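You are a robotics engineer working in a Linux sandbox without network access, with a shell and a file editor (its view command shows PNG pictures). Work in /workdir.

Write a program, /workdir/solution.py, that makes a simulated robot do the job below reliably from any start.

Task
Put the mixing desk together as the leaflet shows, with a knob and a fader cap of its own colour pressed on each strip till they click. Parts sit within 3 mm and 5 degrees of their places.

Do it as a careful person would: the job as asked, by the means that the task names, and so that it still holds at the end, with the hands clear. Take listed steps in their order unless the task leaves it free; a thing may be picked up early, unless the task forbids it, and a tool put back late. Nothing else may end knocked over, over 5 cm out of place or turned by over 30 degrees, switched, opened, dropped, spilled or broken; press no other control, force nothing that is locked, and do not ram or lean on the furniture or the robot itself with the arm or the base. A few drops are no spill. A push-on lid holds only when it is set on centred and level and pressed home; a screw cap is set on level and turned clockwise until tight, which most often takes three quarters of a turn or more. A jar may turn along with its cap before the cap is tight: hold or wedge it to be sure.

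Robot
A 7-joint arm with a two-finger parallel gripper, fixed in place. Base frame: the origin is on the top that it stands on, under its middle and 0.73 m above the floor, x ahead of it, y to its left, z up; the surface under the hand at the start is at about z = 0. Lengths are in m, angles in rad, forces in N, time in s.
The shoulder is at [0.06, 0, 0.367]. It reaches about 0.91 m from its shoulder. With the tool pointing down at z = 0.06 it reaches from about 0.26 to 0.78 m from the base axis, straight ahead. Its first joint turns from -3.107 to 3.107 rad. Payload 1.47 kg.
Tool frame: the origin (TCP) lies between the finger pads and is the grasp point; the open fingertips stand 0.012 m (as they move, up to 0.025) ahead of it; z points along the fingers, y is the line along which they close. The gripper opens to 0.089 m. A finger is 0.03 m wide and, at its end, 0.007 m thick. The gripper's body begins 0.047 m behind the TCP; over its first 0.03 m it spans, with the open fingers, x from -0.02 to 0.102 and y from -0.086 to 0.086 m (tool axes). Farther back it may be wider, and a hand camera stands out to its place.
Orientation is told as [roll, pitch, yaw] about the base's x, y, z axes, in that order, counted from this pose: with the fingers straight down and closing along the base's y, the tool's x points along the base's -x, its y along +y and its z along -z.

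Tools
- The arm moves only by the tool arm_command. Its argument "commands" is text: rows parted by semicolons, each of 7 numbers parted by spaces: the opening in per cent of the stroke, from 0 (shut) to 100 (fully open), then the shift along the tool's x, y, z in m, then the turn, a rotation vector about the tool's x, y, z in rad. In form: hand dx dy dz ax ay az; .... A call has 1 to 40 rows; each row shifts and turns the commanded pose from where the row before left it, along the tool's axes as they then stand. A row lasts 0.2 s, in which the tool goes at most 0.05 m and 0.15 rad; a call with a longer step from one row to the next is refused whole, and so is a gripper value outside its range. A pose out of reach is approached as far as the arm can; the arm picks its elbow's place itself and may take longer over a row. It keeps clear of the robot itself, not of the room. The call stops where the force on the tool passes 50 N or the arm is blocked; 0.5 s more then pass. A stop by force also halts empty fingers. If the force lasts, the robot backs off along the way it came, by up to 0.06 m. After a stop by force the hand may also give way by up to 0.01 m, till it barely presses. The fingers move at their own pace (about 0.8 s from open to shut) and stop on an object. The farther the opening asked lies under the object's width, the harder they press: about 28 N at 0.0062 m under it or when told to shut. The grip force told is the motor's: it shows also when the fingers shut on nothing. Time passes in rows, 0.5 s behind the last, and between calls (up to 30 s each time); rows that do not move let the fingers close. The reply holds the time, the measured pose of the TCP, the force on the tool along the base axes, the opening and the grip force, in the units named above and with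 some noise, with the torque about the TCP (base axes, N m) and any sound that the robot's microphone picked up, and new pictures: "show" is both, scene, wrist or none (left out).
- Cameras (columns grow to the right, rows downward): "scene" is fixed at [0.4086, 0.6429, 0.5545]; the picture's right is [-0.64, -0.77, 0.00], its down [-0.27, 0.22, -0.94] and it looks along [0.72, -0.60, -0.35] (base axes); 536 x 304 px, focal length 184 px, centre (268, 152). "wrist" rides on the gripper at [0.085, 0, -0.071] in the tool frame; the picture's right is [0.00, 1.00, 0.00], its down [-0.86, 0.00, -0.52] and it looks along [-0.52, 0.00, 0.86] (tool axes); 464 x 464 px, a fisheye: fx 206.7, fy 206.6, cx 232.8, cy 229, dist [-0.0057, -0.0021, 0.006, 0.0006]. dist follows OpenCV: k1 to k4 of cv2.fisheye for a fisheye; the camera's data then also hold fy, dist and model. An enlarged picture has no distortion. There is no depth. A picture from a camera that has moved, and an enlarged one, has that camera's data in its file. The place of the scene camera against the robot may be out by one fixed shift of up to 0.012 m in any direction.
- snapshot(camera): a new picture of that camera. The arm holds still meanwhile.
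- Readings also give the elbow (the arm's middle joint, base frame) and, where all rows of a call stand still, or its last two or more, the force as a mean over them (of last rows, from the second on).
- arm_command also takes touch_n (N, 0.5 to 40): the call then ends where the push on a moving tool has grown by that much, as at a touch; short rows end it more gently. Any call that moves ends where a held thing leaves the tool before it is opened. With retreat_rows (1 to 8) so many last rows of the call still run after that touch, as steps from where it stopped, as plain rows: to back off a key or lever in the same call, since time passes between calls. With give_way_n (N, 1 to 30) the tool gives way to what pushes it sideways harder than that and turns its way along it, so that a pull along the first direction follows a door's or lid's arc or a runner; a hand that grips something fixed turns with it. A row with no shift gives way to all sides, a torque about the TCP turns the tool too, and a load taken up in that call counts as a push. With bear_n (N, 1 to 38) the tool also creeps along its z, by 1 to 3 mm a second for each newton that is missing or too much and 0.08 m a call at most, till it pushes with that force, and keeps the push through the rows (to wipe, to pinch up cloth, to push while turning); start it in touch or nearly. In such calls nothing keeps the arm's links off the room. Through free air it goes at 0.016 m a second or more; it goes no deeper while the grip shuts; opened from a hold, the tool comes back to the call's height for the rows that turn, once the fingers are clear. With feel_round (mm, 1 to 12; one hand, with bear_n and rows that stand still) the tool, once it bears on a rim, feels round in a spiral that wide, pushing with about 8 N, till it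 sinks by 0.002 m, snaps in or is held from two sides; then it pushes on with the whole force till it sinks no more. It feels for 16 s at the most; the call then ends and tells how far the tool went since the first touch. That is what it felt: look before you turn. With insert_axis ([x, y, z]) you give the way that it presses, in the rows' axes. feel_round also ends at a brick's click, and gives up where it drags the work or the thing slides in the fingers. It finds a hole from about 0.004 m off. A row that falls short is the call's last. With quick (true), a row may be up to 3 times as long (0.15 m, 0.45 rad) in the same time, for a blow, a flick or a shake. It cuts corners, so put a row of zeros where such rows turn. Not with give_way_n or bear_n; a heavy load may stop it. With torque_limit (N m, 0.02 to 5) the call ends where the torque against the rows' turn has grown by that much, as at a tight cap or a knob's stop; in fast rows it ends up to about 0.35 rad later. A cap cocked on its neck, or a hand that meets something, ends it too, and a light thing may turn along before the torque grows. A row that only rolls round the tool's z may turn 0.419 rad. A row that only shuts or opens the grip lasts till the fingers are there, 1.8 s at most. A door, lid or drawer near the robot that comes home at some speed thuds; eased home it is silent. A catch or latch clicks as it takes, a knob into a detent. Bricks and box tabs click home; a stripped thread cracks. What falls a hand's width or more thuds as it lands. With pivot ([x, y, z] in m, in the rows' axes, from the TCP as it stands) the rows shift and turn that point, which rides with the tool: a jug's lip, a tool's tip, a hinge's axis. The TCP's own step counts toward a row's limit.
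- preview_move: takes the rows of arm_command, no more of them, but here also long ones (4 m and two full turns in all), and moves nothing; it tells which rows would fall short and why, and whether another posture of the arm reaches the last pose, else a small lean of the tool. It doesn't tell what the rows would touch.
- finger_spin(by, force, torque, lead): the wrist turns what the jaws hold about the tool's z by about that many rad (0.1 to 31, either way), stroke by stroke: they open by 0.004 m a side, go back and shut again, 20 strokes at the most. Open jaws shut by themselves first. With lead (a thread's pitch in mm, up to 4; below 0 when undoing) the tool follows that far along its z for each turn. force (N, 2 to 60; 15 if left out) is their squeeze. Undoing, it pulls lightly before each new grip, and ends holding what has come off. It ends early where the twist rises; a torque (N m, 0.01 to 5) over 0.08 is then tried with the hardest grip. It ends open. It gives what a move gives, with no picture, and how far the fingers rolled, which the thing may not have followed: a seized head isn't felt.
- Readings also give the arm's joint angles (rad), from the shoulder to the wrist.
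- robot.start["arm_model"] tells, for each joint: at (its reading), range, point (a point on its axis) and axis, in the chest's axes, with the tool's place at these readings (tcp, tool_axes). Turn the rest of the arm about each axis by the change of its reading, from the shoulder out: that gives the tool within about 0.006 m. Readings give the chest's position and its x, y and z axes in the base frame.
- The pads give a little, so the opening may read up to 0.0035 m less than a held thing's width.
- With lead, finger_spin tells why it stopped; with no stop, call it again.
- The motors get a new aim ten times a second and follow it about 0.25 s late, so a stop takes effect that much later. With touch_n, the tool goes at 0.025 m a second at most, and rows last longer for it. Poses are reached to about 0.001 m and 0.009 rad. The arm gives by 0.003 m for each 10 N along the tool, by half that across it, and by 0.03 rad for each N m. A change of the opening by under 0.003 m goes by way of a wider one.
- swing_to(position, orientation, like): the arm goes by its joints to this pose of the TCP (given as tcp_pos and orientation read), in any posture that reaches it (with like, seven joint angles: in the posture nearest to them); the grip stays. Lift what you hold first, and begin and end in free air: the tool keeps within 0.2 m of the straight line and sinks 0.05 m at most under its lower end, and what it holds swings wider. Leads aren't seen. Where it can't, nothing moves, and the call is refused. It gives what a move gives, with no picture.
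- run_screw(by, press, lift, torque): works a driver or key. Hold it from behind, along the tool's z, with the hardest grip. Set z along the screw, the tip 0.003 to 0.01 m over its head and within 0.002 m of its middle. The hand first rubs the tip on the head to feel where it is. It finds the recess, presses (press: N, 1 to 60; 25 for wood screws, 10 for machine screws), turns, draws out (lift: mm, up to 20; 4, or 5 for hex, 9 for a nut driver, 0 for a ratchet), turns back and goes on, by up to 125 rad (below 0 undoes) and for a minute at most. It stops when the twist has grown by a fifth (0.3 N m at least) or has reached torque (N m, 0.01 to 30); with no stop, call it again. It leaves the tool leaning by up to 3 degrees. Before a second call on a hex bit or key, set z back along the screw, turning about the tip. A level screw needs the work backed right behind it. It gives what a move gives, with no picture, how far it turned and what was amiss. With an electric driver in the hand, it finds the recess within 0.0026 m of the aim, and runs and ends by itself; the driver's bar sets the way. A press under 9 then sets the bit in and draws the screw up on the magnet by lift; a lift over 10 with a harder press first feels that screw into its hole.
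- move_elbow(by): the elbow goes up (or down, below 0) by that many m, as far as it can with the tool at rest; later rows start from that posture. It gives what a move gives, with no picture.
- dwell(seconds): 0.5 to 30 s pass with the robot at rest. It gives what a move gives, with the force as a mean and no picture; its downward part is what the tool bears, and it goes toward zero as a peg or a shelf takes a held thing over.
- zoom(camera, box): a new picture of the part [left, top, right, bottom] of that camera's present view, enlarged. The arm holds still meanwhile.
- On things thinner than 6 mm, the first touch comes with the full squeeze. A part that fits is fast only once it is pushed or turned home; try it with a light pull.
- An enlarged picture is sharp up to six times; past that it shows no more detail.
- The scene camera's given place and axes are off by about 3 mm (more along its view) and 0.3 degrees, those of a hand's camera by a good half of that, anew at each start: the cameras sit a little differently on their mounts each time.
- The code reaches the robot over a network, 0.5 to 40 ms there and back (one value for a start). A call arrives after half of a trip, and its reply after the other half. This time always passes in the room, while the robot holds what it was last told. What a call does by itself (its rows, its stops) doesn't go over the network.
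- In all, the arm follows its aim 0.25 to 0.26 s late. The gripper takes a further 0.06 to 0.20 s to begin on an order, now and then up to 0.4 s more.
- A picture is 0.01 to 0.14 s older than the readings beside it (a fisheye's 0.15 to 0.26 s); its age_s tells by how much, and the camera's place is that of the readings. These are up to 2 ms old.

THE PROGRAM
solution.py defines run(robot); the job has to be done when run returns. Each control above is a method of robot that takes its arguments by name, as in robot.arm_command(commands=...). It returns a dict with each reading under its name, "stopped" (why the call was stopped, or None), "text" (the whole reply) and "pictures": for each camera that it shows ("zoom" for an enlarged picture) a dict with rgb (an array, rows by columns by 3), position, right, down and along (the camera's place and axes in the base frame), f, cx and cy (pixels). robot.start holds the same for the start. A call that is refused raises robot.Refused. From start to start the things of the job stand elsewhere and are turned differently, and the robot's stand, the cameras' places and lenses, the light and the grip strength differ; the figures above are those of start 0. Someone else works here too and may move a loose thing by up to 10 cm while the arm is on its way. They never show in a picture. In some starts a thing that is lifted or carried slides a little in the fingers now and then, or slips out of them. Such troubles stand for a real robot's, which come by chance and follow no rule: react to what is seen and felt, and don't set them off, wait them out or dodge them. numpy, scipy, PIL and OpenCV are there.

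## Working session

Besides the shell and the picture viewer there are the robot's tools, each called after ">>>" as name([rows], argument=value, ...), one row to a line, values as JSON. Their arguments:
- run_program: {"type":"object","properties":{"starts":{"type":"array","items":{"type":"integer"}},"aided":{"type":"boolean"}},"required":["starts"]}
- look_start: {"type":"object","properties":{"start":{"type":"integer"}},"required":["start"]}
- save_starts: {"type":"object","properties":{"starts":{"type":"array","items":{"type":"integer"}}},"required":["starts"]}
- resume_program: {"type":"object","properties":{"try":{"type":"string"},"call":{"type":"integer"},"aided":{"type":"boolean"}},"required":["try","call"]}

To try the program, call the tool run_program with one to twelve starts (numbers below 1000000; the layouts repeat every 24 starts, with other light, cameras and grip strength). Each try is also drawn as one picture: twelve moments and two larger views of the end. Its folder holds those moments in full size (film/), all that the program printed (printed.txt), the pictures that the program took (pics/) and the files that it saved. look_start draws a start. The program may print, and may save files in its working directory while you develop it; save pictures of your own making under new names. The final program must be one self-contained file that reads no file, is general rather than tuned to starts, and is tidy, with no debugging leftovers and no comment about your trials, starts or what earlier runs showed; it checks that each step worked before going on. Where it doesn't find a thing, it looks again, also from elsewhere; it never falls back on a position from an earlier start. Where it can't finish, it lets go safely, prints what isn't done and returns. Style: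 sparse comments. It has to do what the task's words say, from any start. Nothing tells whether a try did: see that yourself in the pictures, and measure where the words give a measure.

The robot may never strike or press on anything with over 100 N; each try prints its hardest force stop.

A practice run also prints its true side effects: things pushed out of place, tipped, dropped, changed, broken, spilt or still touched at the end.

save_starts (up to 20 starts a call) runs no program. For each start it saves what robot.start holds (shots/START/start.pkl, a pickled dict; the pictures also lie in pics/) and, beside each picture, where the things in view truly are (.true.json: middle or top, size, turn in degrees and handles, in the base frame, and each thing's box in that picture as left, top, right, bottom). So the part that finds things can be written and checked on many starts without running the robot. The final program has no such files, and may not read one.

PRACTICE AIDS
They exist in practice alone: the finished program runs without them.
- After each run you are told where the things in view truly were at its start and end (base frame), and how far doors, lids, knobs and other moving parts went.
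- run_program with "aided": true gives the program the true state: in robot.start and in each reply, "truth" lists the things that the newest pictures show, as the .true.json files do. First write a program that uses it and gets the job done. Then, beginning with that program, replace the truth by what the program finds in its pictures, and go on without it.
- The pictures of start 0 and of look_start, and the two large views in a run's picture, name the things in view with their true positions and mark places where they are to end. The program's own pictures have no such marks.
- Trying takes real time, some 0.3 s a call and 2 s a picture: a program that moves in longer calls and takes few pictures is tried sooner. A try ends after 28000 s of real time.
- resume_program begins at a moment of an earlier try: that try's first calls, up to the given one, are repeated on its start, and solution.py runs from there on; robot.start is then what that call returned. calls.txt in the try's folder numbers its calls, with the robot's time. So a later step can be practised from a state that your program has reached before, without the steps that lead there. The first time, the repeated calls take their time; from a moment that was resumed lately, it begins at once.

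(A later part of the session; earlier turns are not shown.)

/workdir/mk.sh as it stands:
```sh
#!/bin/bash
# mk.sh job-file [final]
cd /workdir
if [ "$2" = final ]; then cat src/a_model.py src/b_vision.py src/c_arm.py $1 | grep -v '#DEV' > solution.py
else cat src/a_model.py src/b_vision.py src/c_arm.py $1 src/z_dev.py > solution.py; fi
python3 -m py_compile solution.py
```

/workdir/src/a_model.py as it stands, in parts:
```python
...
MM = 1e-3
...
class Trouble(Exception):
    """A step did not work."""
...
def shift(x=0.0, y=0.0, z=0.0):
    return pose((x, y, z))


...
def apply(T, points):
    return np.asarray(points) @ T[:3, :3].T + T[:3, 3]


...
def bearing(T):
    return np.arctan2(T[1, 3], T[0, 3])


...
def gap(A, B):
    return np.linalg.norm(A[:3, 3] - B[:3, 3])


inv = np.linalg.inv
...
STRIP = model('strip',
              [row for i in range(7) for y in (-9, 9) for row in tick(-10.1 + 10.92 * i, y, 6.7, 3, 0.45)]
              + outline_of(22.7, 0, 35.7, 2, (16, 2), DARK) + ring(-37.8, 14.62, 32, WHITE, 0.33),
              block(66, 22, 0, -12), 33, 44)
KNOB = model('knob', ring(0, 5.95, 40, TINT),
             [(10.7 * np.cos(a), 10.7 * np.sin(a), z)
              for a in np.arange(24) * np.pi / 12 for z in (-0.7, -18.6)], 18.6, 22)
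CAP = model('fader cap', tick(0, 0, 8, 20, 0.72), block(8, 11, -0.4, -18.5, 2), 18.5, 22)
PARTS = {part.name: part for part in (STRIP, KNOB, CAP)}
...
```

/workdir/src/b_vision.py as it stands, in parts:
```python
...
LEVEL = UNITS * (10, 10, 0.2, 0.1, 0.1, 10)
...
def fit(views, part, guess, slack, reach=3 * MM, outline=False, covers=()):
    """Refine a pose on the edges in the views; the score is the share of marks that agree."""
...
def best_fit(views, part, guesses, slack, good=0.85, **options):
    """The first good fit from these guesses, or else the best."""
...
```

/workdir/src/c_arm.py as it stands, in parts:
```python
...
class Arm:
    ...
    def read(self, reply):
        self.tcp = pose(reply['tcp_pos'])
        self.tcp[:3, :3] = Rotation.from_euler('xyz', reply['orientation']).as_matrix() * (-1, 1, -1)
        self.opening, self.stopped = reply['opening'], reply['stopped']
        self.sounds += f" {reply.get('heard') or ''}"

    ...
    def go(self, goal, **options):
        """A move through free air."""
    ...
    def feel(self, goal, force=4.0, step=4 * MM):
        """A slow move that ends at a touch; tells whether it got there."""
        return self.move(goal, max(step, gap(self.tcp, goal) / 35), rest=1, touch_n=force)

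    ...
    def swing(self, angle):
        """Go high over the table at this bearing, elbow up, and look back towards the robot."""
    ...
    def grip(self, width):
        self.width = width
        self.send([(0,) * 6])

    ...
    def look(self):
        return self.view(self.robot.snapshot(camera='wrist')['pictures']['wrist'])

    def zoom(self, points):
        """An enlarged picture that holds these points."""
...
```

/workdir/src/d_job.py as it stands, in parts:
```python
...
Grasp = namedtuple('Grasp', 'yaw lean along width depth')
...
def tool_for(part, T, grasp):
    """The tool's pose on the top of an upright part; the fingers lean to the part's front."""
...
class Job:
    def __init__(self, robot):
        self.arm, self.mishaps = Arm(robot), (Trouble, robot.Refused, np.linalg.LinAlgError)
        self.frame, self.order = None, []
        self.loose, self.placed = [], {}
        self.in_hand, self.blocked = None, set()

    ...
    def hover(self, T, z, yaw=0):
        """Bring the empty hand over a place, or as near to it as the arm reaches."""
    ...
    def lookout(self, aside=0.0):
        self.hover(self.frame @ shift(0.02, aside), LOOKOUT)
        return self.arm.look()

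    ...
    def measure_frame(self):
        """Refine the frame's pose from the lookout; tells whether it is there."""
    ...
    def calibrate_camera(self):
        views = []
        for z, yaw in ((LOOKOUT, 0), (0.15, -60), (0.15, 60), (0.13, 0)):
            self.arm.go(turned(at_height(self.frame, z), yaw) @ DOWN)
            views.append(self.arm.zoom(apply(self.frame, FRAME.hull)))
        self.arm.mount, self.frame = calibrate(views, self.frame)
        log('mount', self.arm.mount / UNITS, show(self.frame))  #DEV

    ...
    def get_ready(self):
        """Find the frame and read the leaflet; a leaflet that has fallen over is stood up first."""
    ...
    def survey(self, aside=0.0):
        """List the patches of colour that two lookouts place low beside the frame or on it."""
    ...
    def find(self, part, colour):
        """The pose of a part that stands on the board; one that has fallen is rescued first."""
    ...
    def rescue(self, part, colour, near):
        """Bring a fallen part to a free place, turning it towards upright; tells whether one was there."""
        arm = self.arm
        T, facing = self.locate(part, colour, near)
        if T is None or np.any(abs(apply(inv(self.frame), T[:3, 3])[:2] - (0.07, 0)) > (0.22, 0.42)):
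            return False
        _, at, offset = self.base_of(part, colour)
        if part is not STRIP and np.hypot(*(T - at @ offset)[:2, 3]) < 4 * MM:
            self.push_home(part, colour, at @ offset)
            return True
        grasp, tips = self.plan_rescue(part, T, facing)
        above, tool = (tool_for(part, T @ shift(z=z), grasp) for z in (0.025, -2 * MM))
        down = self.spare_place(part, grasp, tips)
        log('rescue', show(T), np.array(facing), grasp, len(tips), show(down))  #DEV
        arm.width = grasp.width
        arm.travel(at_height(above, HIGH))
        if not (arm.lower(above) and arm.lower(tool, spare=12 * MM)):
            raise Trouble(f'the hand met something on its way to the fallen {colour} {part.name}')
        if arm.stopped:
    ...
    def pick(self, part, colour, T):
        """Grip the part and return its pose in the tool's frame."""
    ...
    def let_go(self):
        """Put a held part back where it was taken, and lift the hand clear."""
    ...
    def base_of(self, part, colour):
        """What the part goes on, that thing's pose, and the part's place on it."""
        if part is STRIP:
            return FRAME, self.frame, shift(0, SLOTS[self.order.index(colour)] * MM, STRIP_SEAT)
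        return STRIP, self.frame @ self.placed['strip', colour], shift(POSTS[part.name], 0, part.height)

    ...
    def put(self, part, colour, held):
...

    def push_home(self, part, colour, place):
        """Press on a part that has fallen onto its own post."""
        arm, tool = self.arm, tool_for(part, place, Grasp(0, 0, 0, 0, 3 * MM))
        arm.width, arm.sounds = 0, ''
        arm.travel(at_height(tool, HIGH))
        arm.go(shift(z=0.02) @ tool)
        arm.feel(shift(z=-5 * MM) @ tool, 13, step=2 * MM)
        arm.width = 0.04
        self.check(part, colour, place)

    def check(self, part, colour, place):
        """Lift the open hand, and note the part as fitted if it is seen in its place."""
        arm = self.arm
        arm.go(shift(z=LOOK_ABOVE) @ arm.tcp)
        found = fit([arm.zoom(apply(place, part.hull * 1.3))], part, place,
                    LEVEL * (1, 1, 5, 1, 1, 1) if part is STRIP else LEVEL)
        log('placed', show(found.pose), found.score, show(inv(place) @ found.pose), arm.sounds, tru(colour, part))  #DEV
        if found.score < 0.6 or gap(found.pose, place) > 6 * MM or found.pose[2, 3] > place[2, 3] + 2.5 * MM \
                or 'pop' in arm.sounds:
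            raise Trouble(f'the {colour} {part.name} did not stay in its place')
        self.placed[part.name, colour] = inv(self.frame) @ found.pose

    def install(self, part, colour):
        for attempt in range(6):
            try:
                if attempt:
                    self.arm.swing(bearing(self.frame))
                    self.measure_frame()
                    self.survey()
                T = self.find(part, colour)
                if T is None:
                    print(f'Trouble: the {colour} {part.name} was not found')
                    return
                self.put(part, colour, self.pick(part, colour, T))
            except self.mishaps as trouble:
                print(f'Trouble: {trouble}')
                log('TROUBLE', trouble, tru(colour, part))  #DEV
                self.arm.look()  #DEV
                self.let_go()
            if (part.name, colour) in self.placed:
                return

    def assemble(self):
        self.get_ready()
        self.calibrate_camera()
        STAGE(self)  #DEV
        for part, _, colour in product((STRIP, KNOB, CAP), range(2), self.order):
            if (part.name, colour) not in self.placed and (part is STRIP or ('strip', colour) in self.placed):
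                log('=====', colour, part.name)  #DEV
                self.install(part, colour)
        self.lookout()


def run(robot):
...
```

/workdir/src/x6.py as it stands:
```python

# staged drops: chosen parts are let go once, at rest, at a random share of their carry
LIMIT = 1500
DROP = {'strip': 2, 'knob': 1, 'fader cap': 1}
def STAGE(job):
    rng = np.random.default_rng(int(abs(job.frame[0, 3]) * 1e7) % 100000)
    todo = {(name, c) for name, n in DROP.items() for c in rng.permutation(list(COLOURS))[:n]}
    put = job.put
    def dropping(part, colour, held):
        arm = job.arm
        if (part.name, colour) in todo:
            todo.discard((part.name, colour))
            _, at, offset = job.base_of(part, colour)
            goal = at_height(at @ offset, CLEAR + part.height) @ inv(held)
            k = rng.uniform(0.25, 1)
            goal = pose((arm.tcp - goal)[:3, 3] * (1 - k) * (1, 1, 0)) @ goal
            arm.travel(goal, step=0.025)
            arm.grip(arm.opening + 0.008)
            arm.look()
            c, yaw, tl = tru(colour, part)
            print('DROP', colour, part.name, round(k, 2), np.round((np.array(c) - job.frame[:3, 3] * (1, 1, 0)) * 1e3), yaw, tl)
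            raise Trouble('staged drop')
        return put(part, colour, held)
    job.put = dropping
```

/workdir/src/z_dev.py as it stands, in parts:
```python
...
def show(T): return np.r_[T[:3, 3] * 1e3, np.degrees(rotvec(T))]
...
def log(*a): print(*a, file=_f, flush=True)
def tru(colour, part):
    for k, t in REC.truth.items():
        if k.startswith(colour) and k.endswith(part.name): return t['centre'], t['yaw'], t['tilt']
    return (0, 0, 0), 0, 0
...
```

```bash
cd /workdir && python3 - <<'E'
import glob,re,numpy as np
sc={}
for f in sorted(glob.glob('runs/0[12][0-9]_*/log.txt')):
    if int(f[5:8])<18: continue
    part=None
    for l in open(f):
        if l.startswith('====='): part=l.split(' ',2)[2].strip()
        if l.startswith('placed'):
            m=re.search(r'\] ([0-9.]+) \[',l)
            sc.setdefault(part,[]).append(float(m.group(1)))
for k,v in sc.items(): print(k,len(v),np.round(np.sort(v)[:12],2))
for f in sorted(glob.glob('runs/0*/log.txt')):
    L=open(f).read().split('\n'); part=None
    for i,l in enumerate(L):
        if l.startswith('====='): part=l
        if 'left the tool' in l:
            prev=[x for x in L[:i] if 'arm_command' in x][-1]
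            g=lambda x: re.search(r'\[(.*?)\]',x).group(1)
            print(f[5:-8],part,'|',g(prev),'->',g(l))
E
```

```text
strip 83 [0.96 0.96 0.96 0.96 0.96 0.96 0.96 0.96 0.96 0.96 0.96 0.96]
knob 75 [1. 1. 1. 1. 1. 1. 1. 1. 1. 1. 1. 1.]
fader cap 71 [1. 1. 1. 1. 1. 1. 1. 1. 1. 1. 1. 1.]
None 1 [0.96]
013_start9 ===== yellow strip | 506.4  46.5  56.5 -> 505.6  45.8 130.5Traceback (most recent call last):
  File "<stdin>", line 19, in <module>
  File "<stdin>", line 18, in <lambda>
AttributeError: 'NoneType' object has no attribute 'group'
```

```bash
cd /workdir && python3 - <<'E'
import glob,re,numpy as np
for f in sorted(glob.glob('runs/0*/log.txt')):
    L=open(f).read().split('\n'); part=None
    for i,l in enumerate(L):
        if l.startswith('====='): part=l
        if 'left the tool' in l and 'arm_command' in l:
            prev=[x for x in L[:i] if 'arm_command' in x][-1]
            g=lambda x: re.search(r'\[(.*?)\]',x).group(1)
            print(f[5:-8],part,'|',g(prev),'->',g(l))
E
```

```text
013_start9 ===== yellow strip | 506.4  46.5  56.5 -> 505.6  45.8 130.5
017_start9 ===== yellow fader cap | 660.1 104.2 120.9 -> 660.6 102.4 120. 
018_start34 ===== green strip |  554.1 -423.3   56.2 ->  552.7 -421.2  136.4
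018_start44 ===== blue strip |  504.4 -460.8   55.7 ->  504.3 -461.4  136.5
018_start44 ===== blue fader cap | 659.9 -15.  120.6 -> 648.7 -32.2 122.6
026_start32 ===== blue knob |  661.3 -255.4  122.7 ->  546.9 -172.4  121.9
028_start2 ===== blue strip |  469.5 -239.3  107.6 ->  472.2 -239.7  141.8
028_start2 ===== blue strip |  500.2 -245.5   91.5 ->  502.6 -248.3  116.8
028_start2 ===== yellow strip | 687.  135.2  79.4 -> 688.  135.4 104.8
028_start2 ===== blue strip |  510.6 -246.4   91.4 ->  510.8 -250.   113.5
028_start5 ===== yellow strip |  545.1 -154.7  180.5 ->  560.1 -119.   180.1
028_start5 ===== yellow strip | 680.9 135.3  79.6 -> 681.6 131.5  98.1
028_start5 ===== yellow strip | 680.  147.   79.4 -> 680.8 143.5 102.2
029_start9 ===== green strip |  503.3 -375.1   56.2 ->  502.5 -376.3  137.7
030_start13 ===== blue strip |  518.9 -341.9   77.4 ->  521.1 -348.8   88.4
030_start13 ===== blue strip |  521.2 -347.3   88.  ->  519.6 -342.1  100.6
```

```bash
cd /workdir && python3 - <<'E'
p='src/d_job.py'
s=open(p).read()
s=s.replace("""        _, at, offset = self.base_of(part, colour)
        if part is not STRIP and np.hypot(*(T - at @ offset)[:2, 3]) < 4 * MM:
            self.push_home(part, colour, at @ offset)
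            return True
""","")
old=s[s.index("    def push_home(self"):s.index("    def check(self")]
s=s.replace(old,"")
new='''    def review(self, part, colour):
        """See that the part's strip is still seated, and press the part home if it stands on its post."""
        arm = self.arm
        _, at, offset = self.base_of(part, colour)
        place = at @ offset
        self.hover(at, 0.13)
        covers = [(other, self.base_of(other, colour)[2]) for other in (KNOB, CAP)]
        strip = fit([arm.zoom(apply(at, STRIP.hull))], STRIP, at, LEVEL,
                    covers=[(other, at @ T) for other, T in covers])
        found = best_fit([arm.zoom(apply(place, part.hull * 1.5))], part,
                         [shift(z=z * MM) @ place for z in (0, 4, 8)], LEVEL, good=0.9)
        log('review', round(strip.score, 2), gap(strip.pose, at) * 1e3, round(found.score, 2), show(inv(place) @ found.pose), tru(colour, part))  #DEV
        if strip.score < 0.5 or gap(strip.pose, at) > 3 * MM:
            del self.placed['strip', colour]
        elif found.score > 0.9:
            tool = tool_for(part, place, Grasp(0, 0, 0, 0, 0))
            arm.grip(0)
            arm.go(shift(z=0.02) @ tool)
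            arm.sounds = ''
            arm.feel(shift(z=-5 * MM) @ tool, 13, step=2 * MM)
            arm.width = 0.04
            self.check(part, colour, place)

'''
s=s.replace("    def install(self",new+"    def install(self")
old=s[s.index("    def install(self"):s.index("    def assemble(self")]
new='''    def install(self, part, colour):
        for attempt in range(6):
            if (part.name, colour) in self.placed:
                return
            if part is not STRIP and ('strip', colour) not in self.placed:
                self.install(STRIP, colour)
                if ('strip', colour) not in self.placed:
                    return
            try:
                if attempt:
                    self.arm.swing(bearing(self.frame))
                    self.measure_frame()
                    self.survey()
                T = self.find(part, colour)
                if T is None:
                    print(f'Trouble: the {colour} {part.name} was not found')
                    return
                self.put(part, colour, self.pick(part, colour, T))
            except self.mishaps as trouble:
                print(f'Trouble: {trouble}')
                log('TROUBLE', trouble, tru(colour, part))  #DEV
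                self.arm.look()  #DEV
                self.let_go()

'''
open(p,'w').write(s)
E
sed -n '/def install/,$p' src/d_job.py
```

```text
    def install(self, part, colour):
        for attempt in range(6):
            try:
                if attempt:
                    self.arm.swing(bearing(self.frame))
                    self.measure_frame()
                    self.survey()
                T = self.find(part, colour)
                if T is None:
                    print(f'Trouble: the {colour} {part.name} was not found')
                    return
                self.put(part, colour, self.pick(part, colour, T))
            except self.mishaps as trouble:
                print(f'Trouble: {trouble}')
                log('TROUBLE', trouble, tru(colour, part))  #DEV
                self.arm.look()  #DEV
                self.let_go()
            if (part.name, colour) in self.placed:
                return

    def assemble(self):
        self.get_ready()
        self.calibrate_camera()
        STAGE(self)  #DEV
        for part, _, colour in product((STRIP, KNOB, CAP), range(2), self.order):
            if (part.name, colour) not in self.placed and (part is STRIP or ('strip', colour) in self.placed):
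                log('=====', colour, part.name)  #DEV
                self.install(part, colour)
        self.lookout()


def run(robot):
    job = Job(robot)
    try:
        job.assemble()
    except job.mishaps as trouble:
        print(f'Trouble: {trouble}')
        job.let_go()
    missing = [f'{colour} {name}' for name, colour in product(PARTS, COLOURS) if (name, colour) not in job.placed]
    print('Not fitted: ' + ', '.join(missing) if missing else 'The mixing desk is complete.')
```

```bash
cd /workdir && python3 - <<'E'
p='src/d_job.py'
s=open(p).read()
old=s[s.index("    def install(self"):s.index("def run(robot)")]
new='''    def is_due(self, part, colour):
        return (part.name, colour) not in self.placed and (part is STRIP or ('strip', colour) in self.placed)

    def install(self, part, colour):
        for _ in range(6):
            try:
                if (part.name, colour) in self.tried:
                    self.arm.swing(bearing(self.frame))
                    self.measure_frame()
                    self.survey()
                    if part is not STRIP:
                        self.review(part, colour)
                self.tried.add((part.name, colour))
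                if self.is_due(part, colour):
                    T = self.find(part, colour)
                    if T is None:
                        print(f'Trouble: the {colour} {part.name} was not found')
                    else:
                        self.put(part, colour, self.pick(part, colour, T))
                return
            except self.mishaps as trouble:
                print(f'Trouble: {trouble}')
                log('TROUBLE', trouble, tru(colour, part))  #DEV
                self.arm.look()  #DEV
                self.let_go()

    def assemble(self):
        self.get_ready()
        self.calibrate_camera()
        STAGE(self)  #DEV
        # A part that fails gets another turn after the others of its kind, and again at the end.
        for part, colour in 2 * list(product(PARTS.values(), 2 * self.order)):
            if self.is_due(part, colour):
                log('=====', colour, part.name)  #DEV
                self.install(part, colour)
        self.lookout()


'''
s=s.replace(old,new)
s=s.replace("self.in_hand, self.blocked = None, set()","self.in_hand, self.tried, self.blocked = None, set(), set()")
s=s.replace("""        covers = [(other, self.base_of(other, colour)[2]) for other in (KNOB, CAP)]
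        strip = fit([arm.zoom(apply(at, STRIP.hull))], STRIP, at, LEVEL,
                    covers=[(other, at @ T) for other, T in covers])
""","""        covers = [(other, at @ self.base_of(other, colour)[2]) for other in (KNOB, CAP)]
        strip = fit([arm.zoom(apply(at, STRIP.hull))], STRIP, at, LEVEL, covers=covers)
""")
s=s.replace("if found.score < 0.6 or gap(found.pose, place) > 6 * MM","if found.score < 0.75 or gap(found.pose, place) > 6 * MM")
open(p,'w').write(s)
E
cat > src/x8.py <<'E'

# staged drops onto the own post, a drop beside it, and a strip taken out again
LIMIT = 1300
def STAGE(job):
    todo = {('knob', 'red'), ('fader cap', 'blue')}
    miss = {('knob', 'yellow'), ('fader cap', 'yellow')}
    pick, press = job.pick, job.press
    def picking(part, colour, T):
        job.now = (part.name, colour)
        held = pick(part, colour, T)
        if job.now in miss:
            miss.discard(job.now)
            raise Trouble('staged trouble')
        return held
    def pressing(part, goal, insist):
        if job.now in todo:
            todo.discard(job.now)
            job.arm.grip(job.arm.opening + 0.008)
            job.arm.look()
            print('DROP', job.now, tru(job.now[1], part))
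            raise Trouble('staged drop')
        if job.now == ('knob', 'green') and not hasattr(job, 'once'):
            job.once = 1
            press(part, goal, insist)
            print('PULL')
            raise Trouble('staged deafness')
        return press(part, goal, insist)
    job.pick, job.press = picking, pressing
E
cat src/d_job.py src/x8.py > src/tmp.py; ./mk.sh src/tmp.py
```

```text
(no output)
```

>>> run_program(starts=[2], aided=true)

```text
start 2: the program ran to its end; ended at 541 s after 436 calls; force stops 0; side effects: none; picture: runs/032_start2/film.png
truly, at the start (base frame, m): blue channel strip middle [0.505, -0.46, 0.032], turned 90.0 degrees; green channel strip middle [0.505, -0.375, 0.032], turned 90.0 degrees; yellow channel strip middle [0.505, 0.045, 0.032], turned 90.0 degrees; red channel strip middle [0.505, 0.13, 0.032], turned 90.0 degrees; yellow gain knob middle [0.662, -0.375, 0.02], turned 90.0 degrees; red gain knob middle [0.662, -0.435, 0.02], turned 90.0 degrees; blue gain knob middle [0.662, -0.255, 0.02], turned 90.0 degrees; green gain knob middle [0.662, -0.315, 0.02], turned 90.0 degrees; yellow fader cap middle [0.662, 0.105, 0.02], turned 90.0 degrees; red fader cap middle [0.662, 0.045, 0.02], turned 90.0 degrees; blue fader cap middle [0.662, -0.015, 0.02], turned 90.0 degrees; green fader cap middle [0.662, -0.075, 0.02], turned 90.0 degrees; mixing desk leaflet middle [0.325, -0.118, 0.14], turned 88.0 degrees; small mixing desk frame middle [0.53, -0.165, 0.028], turned 90.0 degrees; mixer kit board middle [0.55, -0.165, 0.006], turned 90.0 degrees
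truly, at the end (base frame, m): blue channel strip middle [0.531, -0.132, 0.044], turned 90.0 degrees; green channel strip middle [0.531, -0.065, 0.044], turned 90.0 degrees; yellow channel strip middle [0.531, -0.263, 0.044], turned 90.0 degrees; red channel strip middle [0.531, -0.198, 0.044], turned 90.0 degrees; yellow gain knob middle [0.493, -0.264, 0.065], turned 90.0 degrees; red gain knob middle [0.493, -0.198, 0.065], turned 88.0 degrees; blue gain knob middle [0.493, -0.132, 0.065], turned 90.0 degrees; green gain knob middle [0.493, -0.066, 0.065], turned 90.0 degrees; yellow fader cap middle [0.565, -0.263, 0.065], turned 90.0 degrees; red fader cap middle [0.565, -0.197, 0.065], turned 90.0 degrees; blue fader cap middle [0.565, -0.132, 0.066], turned 89.0 degrees; green fader cap middle [0.565, -0.065, 0.065], turned 90.0 degrees; small mixing desk frame middle [0.531, -0.165, 0.028], turned 90.0 degrees; mixer kit board middle [0.55, -0.165, 0.006], turned 90.0 degrees; mixing desk leaflet middle [0.324, -0.118, 0.14], turned 88.0 degrees
truly, parts that move: cable reeler crank turns from 0 (shut) to 360 (open) degrees: 0 at the start, 0 to 0 on the way, 0 at the end; cable reeler supply drum turns from 0 (shut) to 360 (open) degrees: 0 at the start, 0 to 0 on the way, 0 at the end
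Trouble: staged trouble
DROP ('knob', 'red') ([0.493, -0.198, 0.066], 88.0, 0)
Trouble: staged drop
PULL
Trouble: staged deafness
Trouble: staged trouble
DROP ('fader cap', 'blue') ([0.564, -0.132, 0.066], 89.0, 0)
Trouble: staged drop
The mixing desk is complete.
```

```bash
cd /workdir && grep -A8 '^review' runs/032_start2/log.txt | sed 's/J \[[^]]*\]//; s/  */ /g' | cut -c1-220; grep -A12 'deafness' runs/032_start2/log.txt | sed 's/J \[[^]]*\]//; s/  */ /g' | cut -c1-200;  grep -B6 'deafness' runs/032_start2/log.txt | sed 's/J \[[^]]*\]//; s/  */ /g' | cut -c1-200
```

```text
review 1.0 1.0927893586722923 0.35 [ 0.87 -1.66 3.99 -0. -0. 0. ] ([0.662, -0.375, 0.02], 90.0, 0)
 #134 arm_command [ 529.3 -263.4 179.3] [ 0.11 0.11 -179.91] F [0.3, 0.9, -0.8] T [-0.02, 0.01, -0.01] op 0.0889 
 #135 arm_command [663.5 106.9 181.1] [ 0.11 0.11 -179.91] F [-0.7, -0.4, 0.2] T [-0.01, -0.02, -0.02] op 0.0889 
 #136 zoom {'camera': 'wrist', 'box': [194, 150, 272, 228]}
cand knob [661.99 105.23] [664.84 104.46 29.61 -0. -0. 0.22] 0.25 ([0.662, -0.375, 0.02], 90.0, 0)
cand fader cap [661.95 105.23] [661.9 105.3 29.6 -0. 0.02 0.17] 1.0 ([0.662, 0.105, 0.02], 90.0, 0)
 #137 arm_command [ 665.7 -367.3 179. ] [ 0. -0.11 -179.39] F [-0.5, -0.1, 0.2] T [0.01, 0.01, 0.02] op 0.0889 
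 #138 zoom {'camera': 'wrist', 'box': [193, 152, 270, 229]}
cand knob [ 662.14 -374.1 ] [ 662.29 -374.31 29.63 -0. 0.04 0.22] 0.92 ([0.662, -0.375, 0.02], 90.0, 0)
--
review 1.0 0.6196520246325978 1.0 [-1.7 0.24 0.05 0.01 0.01 -0. ] ([0.493, -0.198, 0.066], 88.0, 0)
 #197 arm_command [ 533.3 -197.8 130.9] [ 0.17 -0.11 -179.79] F [-0.2, -0.5, -0.5] T [0.02, 0.04, -0.01] op 0.0 
 #198 arm_command [ 493.1 -197.9 120. ] [ 0. 0.29 -179.74] F [0.5, -0.3, -0.4] T [0.03, -0.04, 0.01] op 0.0 
 #199 arm_command [ 495. -198.4 98.7] [ -0.11 0.11 -179.22] F [-3.0, 1.5, 7.2] T [0.03, 0.11, -0.01] op 0.0 {'touch_n': 13} snap
 #200 arm_command [ 494.5 -198.4 140.3] [ -0.23 -0.11 -179.16] F [0.1, 0.7, -0.2] T [-0.02, 0.01, -0.01] op 0.0398 
 #201 zoom {'camera': 'wrist', 'box': [192, 186, 270, 263]}
placed [ 493.61 -197.5 75.25 0.06 0.01 0.37] 1.0 [-0.3 0.51 -0.11 0. -0.02 0. ] snap ([0.493, -0.198, 0.065], 88.0, 0)
===== blue knob
 #202 arm_command [ 494.7 -197.8 180.4] [ -0.4 0. -179.22] F [-0.3, -0.1, 0.0] T [0.04, -0.03, -0.01] op 0.0889 
--
review 0.0 0.0 0.0 [-0. -0. 0. -0. -0. 0.] ([0.661, -0.313, 0.053], 90.0, 0)
===== yellow fader cap
 #260 arm_command [530.1 -65.3 180.6] [ 0. 0.11 -179.79] F [-0.5, -0.1, 0.5] T [-0.01, -0.01, -0.02] op 0.0885 
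 #261 arm_command [662.9 106.1 179.7] [ 0. 0. -179.79] F [0.5, 0.8, 0.0] T [-0.03, 0.01, 0.02] op 0.0885 
 #262 zoom {'camera': 'wrist', 'box': [193, 150, 271, 228]}
cand knob [662.16 105.24] [664.94 104.47 29.62 0. -0. 0.26] 0.25 ([0.493, -0.265, 0.065], 90.0, 0)
cand fader cap [662.12 105.24] [662.02 105.28 29.6 -0. 0.02 0.28] 1.0 ([0.662, 0.105, 0.02], 90.0, 0)
grasp (np.float64(-2.0), Grasp(yaw=0, lean=0, along=0, width=np.float64(0.041999999999999996), depth=0.0135), np.float64(0.007497312170308738))
 #263 arm_command [661.4 106.4 86.9] [ 0. 0.11 -179.79] F [-0.5, -0.5, -0.3] T [-0.01, -0.01, 0.0] op 0.0416 {'touch_n': 5.0} 
--
review 1.0 0.4670675896186385 0.8 [-2.59 -0.01 0. 0. 0. 0.03] ([0.662, 0.106, 0.02], 90.0, 0)
 #285 arm_command [ 531.6 -263.4 178.9] [ -0.11 0.17 -179.91] F [0.6, -0.2, 1.1] T [0.0, -0.01, 0.0] op 0.0884 
 #286 arm_command [664.4 108.7 181. ] [ -0.11 0.17 -179.79] F [0.2, 1.1, -0.5] T [-0.04, -0.02, 0.03] op 0.0884 
 #287 zoom {'camera': 'wrist', 'box': [192, 147, 276, 231]}
cand knob [662.44 105.81] [665.09 105.03 29.61 -0. -0. 0.27] 0.26 ([0.493, -0.265, 0.065], 90.0, 0)
cand fader cap [662.4 105.81] [662.23 105.88 29.59 -0. 0.01 0.3 ] 1.0 ([0.662, 0.106, 0.02], 90.0, 0)
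grasp (np.float64(-2.0), Grasp(yaw=0, lean=0, along=0, width=np.float64(0.041999999999999996), depth=0.0135), np.float64(0.007489934513565))
 #288 arm_command [662.3 105.7 87.2] [ 0.11 -0.23 -179.39] F [0.2, -0.2, 0.4] T [0.0, 0.01, 0.0] op 0.0415 {'touch_n': 5.0} 
 #289 zoom {'camera': 'wrist', 'box': [192, 190, 270, 267]}
--
review 1.0 0.6056548106549313 1.0 [-0.15 0. 0. -0. 0. -0.88] ([0.564, -0.132, 0.066], 89.0, 0)
 #357 arm_command [ 531.4 -132.1 127.7] [ -0.29 -0.11 -179.51] F [0.5, 0.5, 0.1] T [0.0, 0.01, -0.01] op 0.0 
 #358 arm_command [ 564.3 -131.3 119.9] [ 0.11 -0.23 -180.02] F [-0.2, -0.2, -0.3] T [0.02, -0.03, -0.03] op 0.0 
 #359 arm_command [ 564.1 -131.6 99.4] [ 0.11 -0.11 -179.51] F [-0.9, 1.2, 4.5] T [-0.01, 0.05, 0.0] op 0.0 {'touch_n': 13} 
 #360 arm_command [ 562.8 -131.2 142. ] [ 0.06 0.11 -179.51] F [0.8, 0.3, -0.3] T [-0.04, 0.02, -0.01] op 0.04 
 #361 zoom {'camera': 'wrist', 'box': [193, 183, 270, 260]}
placed [ 563.9 -131.26 75.12 -0. 0.01 -0.56] 1.0 [-0.29 0. 0. -0. 0. -0.91] ([0.565, -0.132, 0.066], 89.0, 0)
===== green strip
 #362 arm_command [ 562.1 -131.4 360.2] [ 0.17 0.17 -179.51] F [-0.5, 0.5, 0.7] T [0.01, 0.04, -0.02] op 0.04 
--
review 1.0 0.5899168169407749 1.0 [-0.51 -0.45 0.07 0.01 0.02 -0. ] ([0.493, -0.066, 0.065], 90.0, 0)
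 #405 arm_command [529.4 -65.9 130.1] [ 0. 0. -179.62] F [0.7, 1.1, -0.3] T [-0.02, 0.03, 0.02] op 0.0 
 #406 arm_command [494.6 -64.8 120.6] [ 0. 0. 179.91] F [-0.4, 0.4, -0.3] T [0.05, 0.02, 0.02] op 0.0 
 #407 arm_command [492.4 -63.9 98.5] [ 0. 0. 180.02] F [-1.6, 1.1, 4.8] T [0.0, 0.08, 0.04] op 0.0 {'touch_n': 13} 
 #408 arm_command [492.3 -63.5 141.1] [ 0. 0. 180.02] F [-0.9, 0.2, 0.5] T [0.01, 0.04, 0.0] op 0.0399 
 #409 zoom {'camera': 'wrist', 'box': [195, 184, 272, 261]}
placed [493.89 -65.96 75.3 0.02 0.02 -0.02] 1.0 [ 0.59 -1. 0.1 0. 0.02 -0. ] ([0.493, -0.066, 0.065], 90.0, 0)
===== green fader cap
 #410 arm_command [492.2 -63.5 179.8] [ -0.06 0. 180.02] F [-0.7, -0.1, -0.2] T [0.0, -0.01, -0.04] op 0.0887 
TROUBLE staged deafness ([0.493, -0.066, 0.065], 90.0, 0)
 #241 snapshot {'camera': 'wrist'}
 #242 arm_command [492. -65.8 142.3] [ 0.4 -0.23 -179.68] F [0.3, 0.3, -1.5] T [0.03, 0.08, 0.01] op 0.022 
 #243 arm_command [ 662.3 -314.8 141.6] [ 0.4 -0.23 -179.68] F [0.2, 0.3, -1.1] T [0.0, 0.05, -0.01] op 0.022 
 #244 arm_command [ 661.8 -313.3 75.4] [ 0. -0.52 -179.74] F [-1.5, 0.2, -1.5] T [-0.01, 0.04, 0.01] op 0.022 {'touch_n': 4.0} stopped in row 19: the force on the tool changed by as much as was asked;
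 #245 arm_command [ 662.1 -313.3 75.7] [ 0. -0.4 -179.74] F [0.2, -0.5, -0.4] T [-0.01, -0.03, -0.02] op 0.0408 
 #246 arm_command [ 662.9 -312.9 180.7] [ 0. -0.4 -179.74] F [-0.6, 0.5, 0.2] T [0.07, 0.02, 0.02] op 0.0408 
 #247 arm_command [ 662.3 -313. 359.4] [ 0.11 -0.11 -179.74] F [0.1, 0.3, 1.2] T [-0.01, 0.02, 0.02] op 0.0408 
 #248 swing_to [ 525.3 -161.8 359.7] [ 0. -0.11 179.91] F [-0.3, -0.1, -0.2] T [-0.01, -0.04, -0.01] op 0.0408 {'position': [np.float64(0.5254002663470158), np.float64(-0.16264857860579343), 0.36], 'o
 #249 snapshot {'camera': 'wrist'}
 #250 arm_command [ 551.6 -164.6 299. ] [ 0.11 0.17 -179.68] F [-0.6, -0.1, -0.4] T [0.0, -0.01, -0.01] op 0.0885 
 #251 snapshot {'camera': 'wrist'}
 #252 zoom {'camera': 'wrist', 'box': [132, 81, 330, 279]}
 #237 arm_command [493.7 -66.3 99.3] [ 0.17 -0.52 -179.74] F [0.6, 0.3, -1.6] T [-0.02, 0.02, -0.02] op 0.022 
 #238 arm_command [493.3 -65.6 99.1] [ 0.4 0.17 -179.79] F [0.3, 0.1, -0.2] T [0.02, 0.04, 0.0] op 0.022 
 #239 arm_command [493.5 -66. 95. ] [ 0.52 0.17 -179.79] F [0.2, 1.4, 1.0] T [0.0, 0.01, -0.01] op 0.022 {'touch_n': 4} stopped in row 4: the force on the tool changed by as much as was asked; the com
felt [ 0.49 -0.07 6.59] stopped in row 4: the force on the tool changed by as much as was asked; the commanded pos
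 #240 arm_command [492.5 -66.2 87.2] [ 0.4 -0.11 -179.68] F [-1.4, -0.2, 1.0] T [0.03, -0.01, -0.01] op 0.022 {'bear_n': 13, 'feel_round': 3, 'insert_axis': [np.float64(-0.0029999955000020243), np.flo
felt [-0.51 -0.27 -1.21] snap stopped in row 2: it sank and bears again, or is held from two sides; the commanded pose i
TROUBLE staged deafness ([0.493, -0.066, 0.065], 90.0, 0)
```

```bash
cd /workdir && python3 - <<'E'
p='src/d_job.py'
s=open(p).read()
old="""            arm.sounds = ''
            arm.feel(shift(z=-5 * MM) @ tool, 13, step=2 * MM)
            arm.width = 0.04
            self.check(part, colour, place)
"""
new="""            arm.feel(shift(z=-11 * MM) @ tool, 13, step=2 * MM)
            arm.width, arm.sounds = 0.04, ''
            if arm.stopped:
                self.check(part, colour, place)
"""
assert old in s
s=s.replace(old,new)
open(p,'w').write(s)
E
sed -i "s/    miss = .*/    miss = set()/; s/and not hasattr(job, 'once')/and False/; s/todo = {('knob', 'red'), ('fader cap', 'blue')}/todo = {('knob', 'red'), ('knob', 'blue'), ('fader cap', 'blue'), ('fader cap', 'green')}/" src/x8.py
cat src/d_job.py src/x8.py > src/tmp.py; ./mk.sh src/tmp.py
```

```text
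(no output)
```

>>> run_program(starts=[6], aided=true)

```text
start 6: the program ran to its end; ended at 421 s after 358 calls; force stops 0; side effects: none; picture: runs/033_start6/film.png
truly, at the start (base frame, m): blue channel strip middle [0.455, -0.01, 0.032], turned 90.0 degrees; green channel strip middle [0.455, 0.075, 0.032], turned 90.0 degrees; yellow channel strip middle [0.455, 0.495, 0.032], turned 90.0 degrees; red channel strip middle [0.455, 0.58, 0.032], turned 90.0 degrees; yellow gain knob middle [0.612, 0.075, 0.02], turned 90.0 degrees; red gain knob middle [0.612, 0.015, 0.02], turned 90.0 degrees; blue gain knob middle [0.612, 0.195, 0.02], turned 90.0 degrees; green gain knob middle [0.612, 0.135, 0.02], turned 90.0 degrees; yellow fader cap middle [0.612, 0.555, 0.02], turned 90.0 degrees; red fader cap middle [0.612, 0.495, 0.02], turned 90.0 degrees; blue fader cap middle [0.612, 0.435, 0.02], turned 90.0 degrees; green fader cap middle [0.612, 0.375, 0.02], turned 90.0 degrees; mixing desk leaflet middle [0.19, 0.383, 0.133], turned 97.0 degrees; small mixing desk frame middle [0.48, 0.285, 0.028], turned 90.0 degrees
truly, at the end (base frame, m): blue channel strip middle [0.481, 0.318, 0.044], turned 90.0 degrees; green channel strip middle [0.481, 0.385, 0.044], turned 90.0 degrees; yellow channel strip middle [0.48, 0.185, 0.044], turned 90.0 degrees; red channel strip middle [0.48, 0.253, 0.044], turned 90.0 degrees; yellow gain knob middle [0.442, 0.185, 0.065], turned 90.0 degrees; red gain knob middle [0.442, 0.252, 0.065], turned 89.0 degrees; blue gain knob middle [0.443, 0.318, 0.065], turned 90.0 degrees; green gain knob middle [0.443, 0.385, 0.065], turned 90.0 degrees; yellow fader cap middle [0.514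, 0.186, 0.065], turned 90.0 degrees; red fader cap middle [0.514, 0.253, 0.065], turned 91.0 degrees; blue fader cap middle [0.515, 0.318, 0.065], turned 90.0 degrees; green fader cap middle [0.515, 0.385, 0.065], turned 89.0 degrees; small mixing desk frame middle [0.48, 0.285, 0.028], turned 90.0 degrees; mixer kit board middle [0.5, 0.285, 0.006], turned 90.0 degrees; mixing desk leaflet middle [0.19, 0.383, 0.133], turned 97.0 degrees
truly, parts that move: cable reeler crank turns from 0 (shut) to 360 (open) degrees: 0 at the start, 0 to 0 on the way, 0 at the end; cable reeler supply drum turns from 0 (shut) to 360 (open) degrees: 0 at the start, 0 to 0 on the way, 0 at the end
DROP ('knob', 'red') ([0.441, 0.253, 0.066], 89.0, 0)
Trouble: staged drop
DROP ('knob', 'blue') ([0.443, 0.317, 0.066], 90.0, 0)
Trouble: staged drop
DROP ('fader cap', 'blue') ([0.515, 0.318, 0.066], 90.0, 0)
Trouble: staged drop
DROP ('fader cap', 'green') ([0.514, 0.385, 0.066], 89.0, 0)
Trouble: staged drop
The mixing desk is complete.
```

```bash
cd /workdir && grep -A6 '^review' runs/033_start6/log.txt | sed 's/J \[[^]]*\]//; s/  */ /g; s/the force on the tool.*measured one//' | cut -c1-200
```

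```text
review 1.0 1.64721129775745 1.0 [-1.71 -0.94 0.02 0. 0.01 -0. ] ([0.441, 0.253, 0.066], 89.0, 0)
 #163 arm_command [480. 252.4 130.8] [ 0.17 0.11 -179.91] F [0.5, 0.1, -0.2] T [0.0, 0.02, 0.0] op 0.0001 
 #164 arm_command [442.1 252.8 122.1] [ -0.23 -0.11 -179.91] F [0.2, 0.1, 0.2] T [-0.01, -0.01, -0.01] op 0.0001 
 #165 arm_command [444.4 254.1 98.6] [ -0.23 -0.17 -179.91] F [-1.0, -1.0, 1.4] T [-0.05, -0.03, -0.03] op 0.0001 {'touch_n': 13} stopped in row 16: the force on the tool changed by as much as was ask
 #166 arm_command [444.1 253.9 144.4] [ -0.23 -0.17 -179.91] F [-0.4, -0.1, 0.5] T [-0.01, 0.01, -0.01] op 0.0402 
 #167 zoom {'camera': 'wrist', 'box': [196, 183, 273, 261]}
placed [442.37 251.85 75.21 0.03 0.02 0.04] 1.0 [-0.33 -1.03 -0.1 0. -0.02 0. ] ([0.442, 0.253, 0.065], 89.0, 0)
--
review 1.0 1.0548474743767584 1.0 [-1.36 -0.57 0.16 0. 0.04 -0. ] ([0.443, 0.317, 0.066], 90.0, 0)
 #206 arm_command [480. 317. 131.1] [ 0. 0.06 179.97] F [0.4, 1.0, 0.1] T [0.02, -0.03, -0.03] op 0.0 
 #207 arm_command [443.7 318.7 120.6] [ 0. 0.11 -180.02] F [0.2, -0.1, -0.8] T [-0.02, 0.03, 0.02] op 0.0 
 #208 arm_command [444.8 317.6 98.6] [ 0.11 0. 180.02] F [-0.9, -0.8, 0.0] T [0.01, 0.03, 0.0] op 0.0 {'touch_n': 13} stopped in row 16: the force on the tool changed by as much as was asked; the comm
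 #209 arm_command [444.6 316.6 143.2] [ 0.11 0. 180.02] F [-0.3, 0.6, -0.3] T [0.01, 0.02, -0.01] op 0.04 
 #210 zoom {'camera': 'wrist', 'box': [194, 184, 271, 261]}
placed [443.73 317.21 75.15 0.04 0.04 0.07] 1.0 [ 0.16 -0. -0.02 0. 0. 0. ] ([0.443, 0.318, 0.065], 90.0, 0)
--
review 1.0 0.5620304312094463 1.0 [-0.24 -0. 0. 0. 0. 0.08] ([0.515, 0.318, 0.066], 90.0, 0)
 #313 arm_command [480.4 317. 129. ] [ 0.11 0. 180.02] F [-0.2, 0.9, 0.0] T [-0.02, -0.01, -0.01] op 0.0 
 #314 arm_command [515.5 317.2 118.9] [ 0.11 0. 179.91] F [-0.3, 0.2, -0.9] T [0.06, -0.01, 0.01] op 0.0 
 #315 arm_command [514.7 316.9 98.7] [ -0.29 -0.29 179.91] F [-0.3, -0.8, 1.1] T [-0.03, 0.03, 0.0] op 0.0 {'touch_n': 13} stopped in row 14: the force on the tool changed by as much as was asked; the
 #316 arm_command [513.8 316.1 144.3] [ -0.29 -0.29 180.02] F [-0.8, 0.2, -1.0] T [-0.01, -0.01, -0.04] op 0.0399 
 #317 zoom {'camera': 'wrist', 'box': [194, 180, 271, 258]}
placed [515.49 316.93 75.02 0.04 0.04 0.13] 1.0 [ 0.34 0. -0. 0. 0. 0.06] ([0.515, 0.318, 0.065], 90.0, 0)
--
review 0.97 1.3644267365698661 1.0 [-1. 0.02 0. -0. 0. -0.97] ([0.514, 0.385, 0.066], 89.0, 0)
 #351 arm_command [481.3 382. 131.1] [ 0.17 0. 180.02] F [-0.7, 0.0, 0.7] T [0.0, -0.01, 0.01] op 0.0001 
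 #352 arm_command [516.2 384. 121. ] [ 0.29 0. 180.02] F [0.8, 0.4, 0.3] T [0.0, -0.02, -0.03] op 0.0001 
 #353 arm_command [517.6 385.4 98.7] [ -0.17 -0.11 180.02] F [0.3, 0.2, 1.9] T [-0.02, 0.02, -0.01] op 0.0001 {'touch_n': 13} stopped in row 17: the force on the tool changed by as much as was asked; 
 #354 arm_command [517.3 385.7 143.8] [ -0.29 -0.11 179.91] F [0.5, 0.4, -0.1] T [-0.04, -0.01, 0.02] op 0.0401 
 #355 zoom {'camera': 'wrist', 'box': [197, 184, 274, 262]}
placed [515.1 384.45 75.55 0. 0.02 -0.9 ] 1.0 [-0.52 0.01 0. -0. 0. -0.88] ([0.515, 0.385, 0.065], 89.0, 0)
```

```bash
cd /workdir && grep -c snap runs/033_start6/log.txt; sed -i "s/^DROP = .*/DROP = {'strip': 1, 'knob': 1, 'fader cap': 1}/; s/^LIMIT = .*/LIMIT = 1100/" src/x6.py; cat src/d_job.py src/x6.py > src/tmp.py; ./mk.sh src/tmp.py
```

```text
48
```

>>> run_program(starts=[3,10], aided=true)

```text
start 3: the program ran to its end; ended at 838 s after 602 calls; force stops 0; side effects: none; picture: runs/034_start3/film.png
truly, at the start (base frame, m): blue channel strip middle [0.555, -0.51, 0.032], turned 90.0 degrees; green channel strip middle [0.555, -0.425, 0.032], turned 90.0 degrees; yellow channel strip middle [0.555, -0.005, 0.032], turned 90.0 degrees; red channel strip middle [0.555, 0.08, 0.032], turned 90.0 degrees; yellow gain knob middle [0.712, -0.425, 0.02], turned 90.0 degrees; red gain knob middle [0.712, -0.485, 0.02], turned 90.0 degrees; blue gain knob middle [0.712, -0.305, 0.02], turned 90.0 degrees; green gain knob middle [0.712, -0.365, 0.02], turned 90.0 degrees; yellow fader cap middle [0.712, 0.055, 0.02], turned 90.0 degrees; blue fader cap middle [0.712, -0.065, 0.02], turned 90.0 degrees; green fader cap middle [0.712, -0.125, 0.02], turned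 90.0 degrees; small mixing desk frame middle [0.58, -0.215, 0.028], turned 90.0 degrees; mixer kit board middle [0.6, -0.215, 0.006], turned 90.0 degrees; mixing desk leaflet middle [0.272, -0.286, 0.133], turned 99.0 degrees
truly, at the end (base frame, m): blue channel strip middle [0.581, -0.181, 0.044], turned 90.0 degrees; green channel strip middle [0.581, -0.116, 0.044], turned 90.0 degrees; yellow channel strip middle [0.581, -0.315, 0.044], turned 90.0 degrees; red channel strip middle [0.581, -0.247, 0.044], turned 90.0 degrees; yellow gain knob middle [0.543, -0.314, 0.065], turned -107.0 degrees; red gain knob middle [0.543, -0.247, 0.065], turned 92.0 degrees; blue gain knob middle [0.543, -0.181, 0.065], turned 91.0 degrees; green gain knob middle [0.543, -0.116, 0.065], turned 90.0 degrees; yellow fader cap middle [0.615, -0.315, 0.065], turned 90.0 degrees; red fader cap middle [0.615, -0.247, 0.065], turned 90.0 degrees; blue fader cap middle [0.615, -0.181, 0.065], turned 89.0 degrees; green fader cap middle [0.615, -0.116, 0.065], turned 90.0 degrees; small mixing desk frame middle [0.58, -0.215, 0.028], turned 90.0 degrees; mixer kit board middle [0.6, -0.215, 0.006], turned 90.0 degrees; mixing desk leaflet middle [0.272, -0.286, 0.133], turned 99.0 degrees
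truly, parts that move: cable reeler crank turns from 0 (shut) to 360 (open) degrees: 0 at the start, 0 to 0 on the way, 0 at the end; cable reeler supply drum turns from 0 (shut) to 360 (open) degrees: 0 at the start, 0 to 0 on the way, 0 at the end
DROP red strip 0.43 [-13. 186.  33.] 5.0 90
Trouble: staged drop
Trouble: the hand met something on its way to the fallen red strip
Trouble: the red strip had fallen
DROP yellow knob 0.78 [   4. -134.   52.] 0.0 90
Trouble: staged drop
Trouble: the yellow knob had fallen
Trouble: the yellow knob had fallen
Trouble: the grip missed the red knob
DROP green fader cap 0.78 [57. 95. 65.] 95.0 0
Trouble: staged drop
Trouble: the green fader cap had fallen
The mixing desk is complete.

start 10: the program ran to its end; ended at 657 s after 486 calls; force stops 0; side effects: none; picture: runs/034_start10/film.png
truly, at the start (base frame, m): blue channel strip middle [0.555, -0.51, 0.032], turned 90.0 degrees; green channel strip middle [0.555, -0.425, 0.032], turned 90.0 degrees; yellow channel strip middle [0.555, -0.005, 0.032], turned 90.0 degrees; red channel strip middle [0.555, 0.08, 0.032], turned 90.0 degrees; yellow gain knob middle [0.712, -0.425, 0.02], turned 90.0 degrees; red gain knob middle [0.712, -0.485, 0.02], turned 90.0 degrees; blue gain knob middle [0.712, -0.305, 0.02], turned 90.0 degrees; green gain knob middle [0.712, -0.365, 0.02], turned 90.0 degrees; yellow fader cap middle [0.712, 0.055, 0.02], turned 90.0 degrees; red fader cap middle [0.712, -0.005, 0.02], turned 90.0 degrees; blue fader cap middle [0.712, -0.065, 0.02], turned 90.0 degrees; green fader cap middle [0.712, -0.125, 0.02], turned 90.0 degrees
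truly, at the end (base frame, m): blue channel strip middle [0.581, -0.182, 0.044], turned 90.0 degrees; green channel strip middle [0.581, -0.116, 0.044], turned 90.0 degrees; yellow channel strip middle [0.581, -0.314, 0.044], turned 90.0 degrees; red channel strip middle [0.58, -0.248, 0.044], turned 90.0 degrees; yellow gain knob middle [0.543, -0.314, 0.065], turned 98.0 degrees; red gain knob middle [0.542, -0.248, 0.065], turned 90.0 degrees; blue gain knob middle [0.543, -0.182, 0.065], turned 90.0 degrees; green gain knob middle [0.543, -0.116, 0.065], turned 90.0 degrees; yellow fader cap middle [0.615, -0.314, 0.065], turned 90.0 degrees; red fader cap middle [0.614, -0.248, 0.065], turned 92.0 degrees; blue fader cap middle [0.615, -0.182, 0.065], turned 90.0 degrees; green fader cap middle [0.615, -0.116, 0.065], turned 90.0 degrees; small mixing desk frame middle [0.58, -0.215, 0.028], turned 90.0 degrees; mixer kit board middle [0.6, -0.215, 0.006], turned 90.0 degrees; mixing desk leaflet middle [0.275, -0.287, 0.133], turned 96.0 degrees
truly, parts that move: cable reeler supply drum turns from 0 (shut) to 360 (open) degrees: 0 at the start, 0 to 0 on the way, 0 at the end
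DROP red strip 0.67 [-9. 75. 62.] 92.0 0
Trouble: staged drop
Trouble: the red strip had fallen
DROP yellow knob 0.68 [  18. -134.   52.] 92.0 12
Trouble: staged drop
Trouble: the yellow knob had fallen
DROP blue fader cap 0.85 [50. 50. 65.] 78.0 0
Trouble: staged drop
Trouble: the blue fader cap had fallen
The mixing desk is complete.
```

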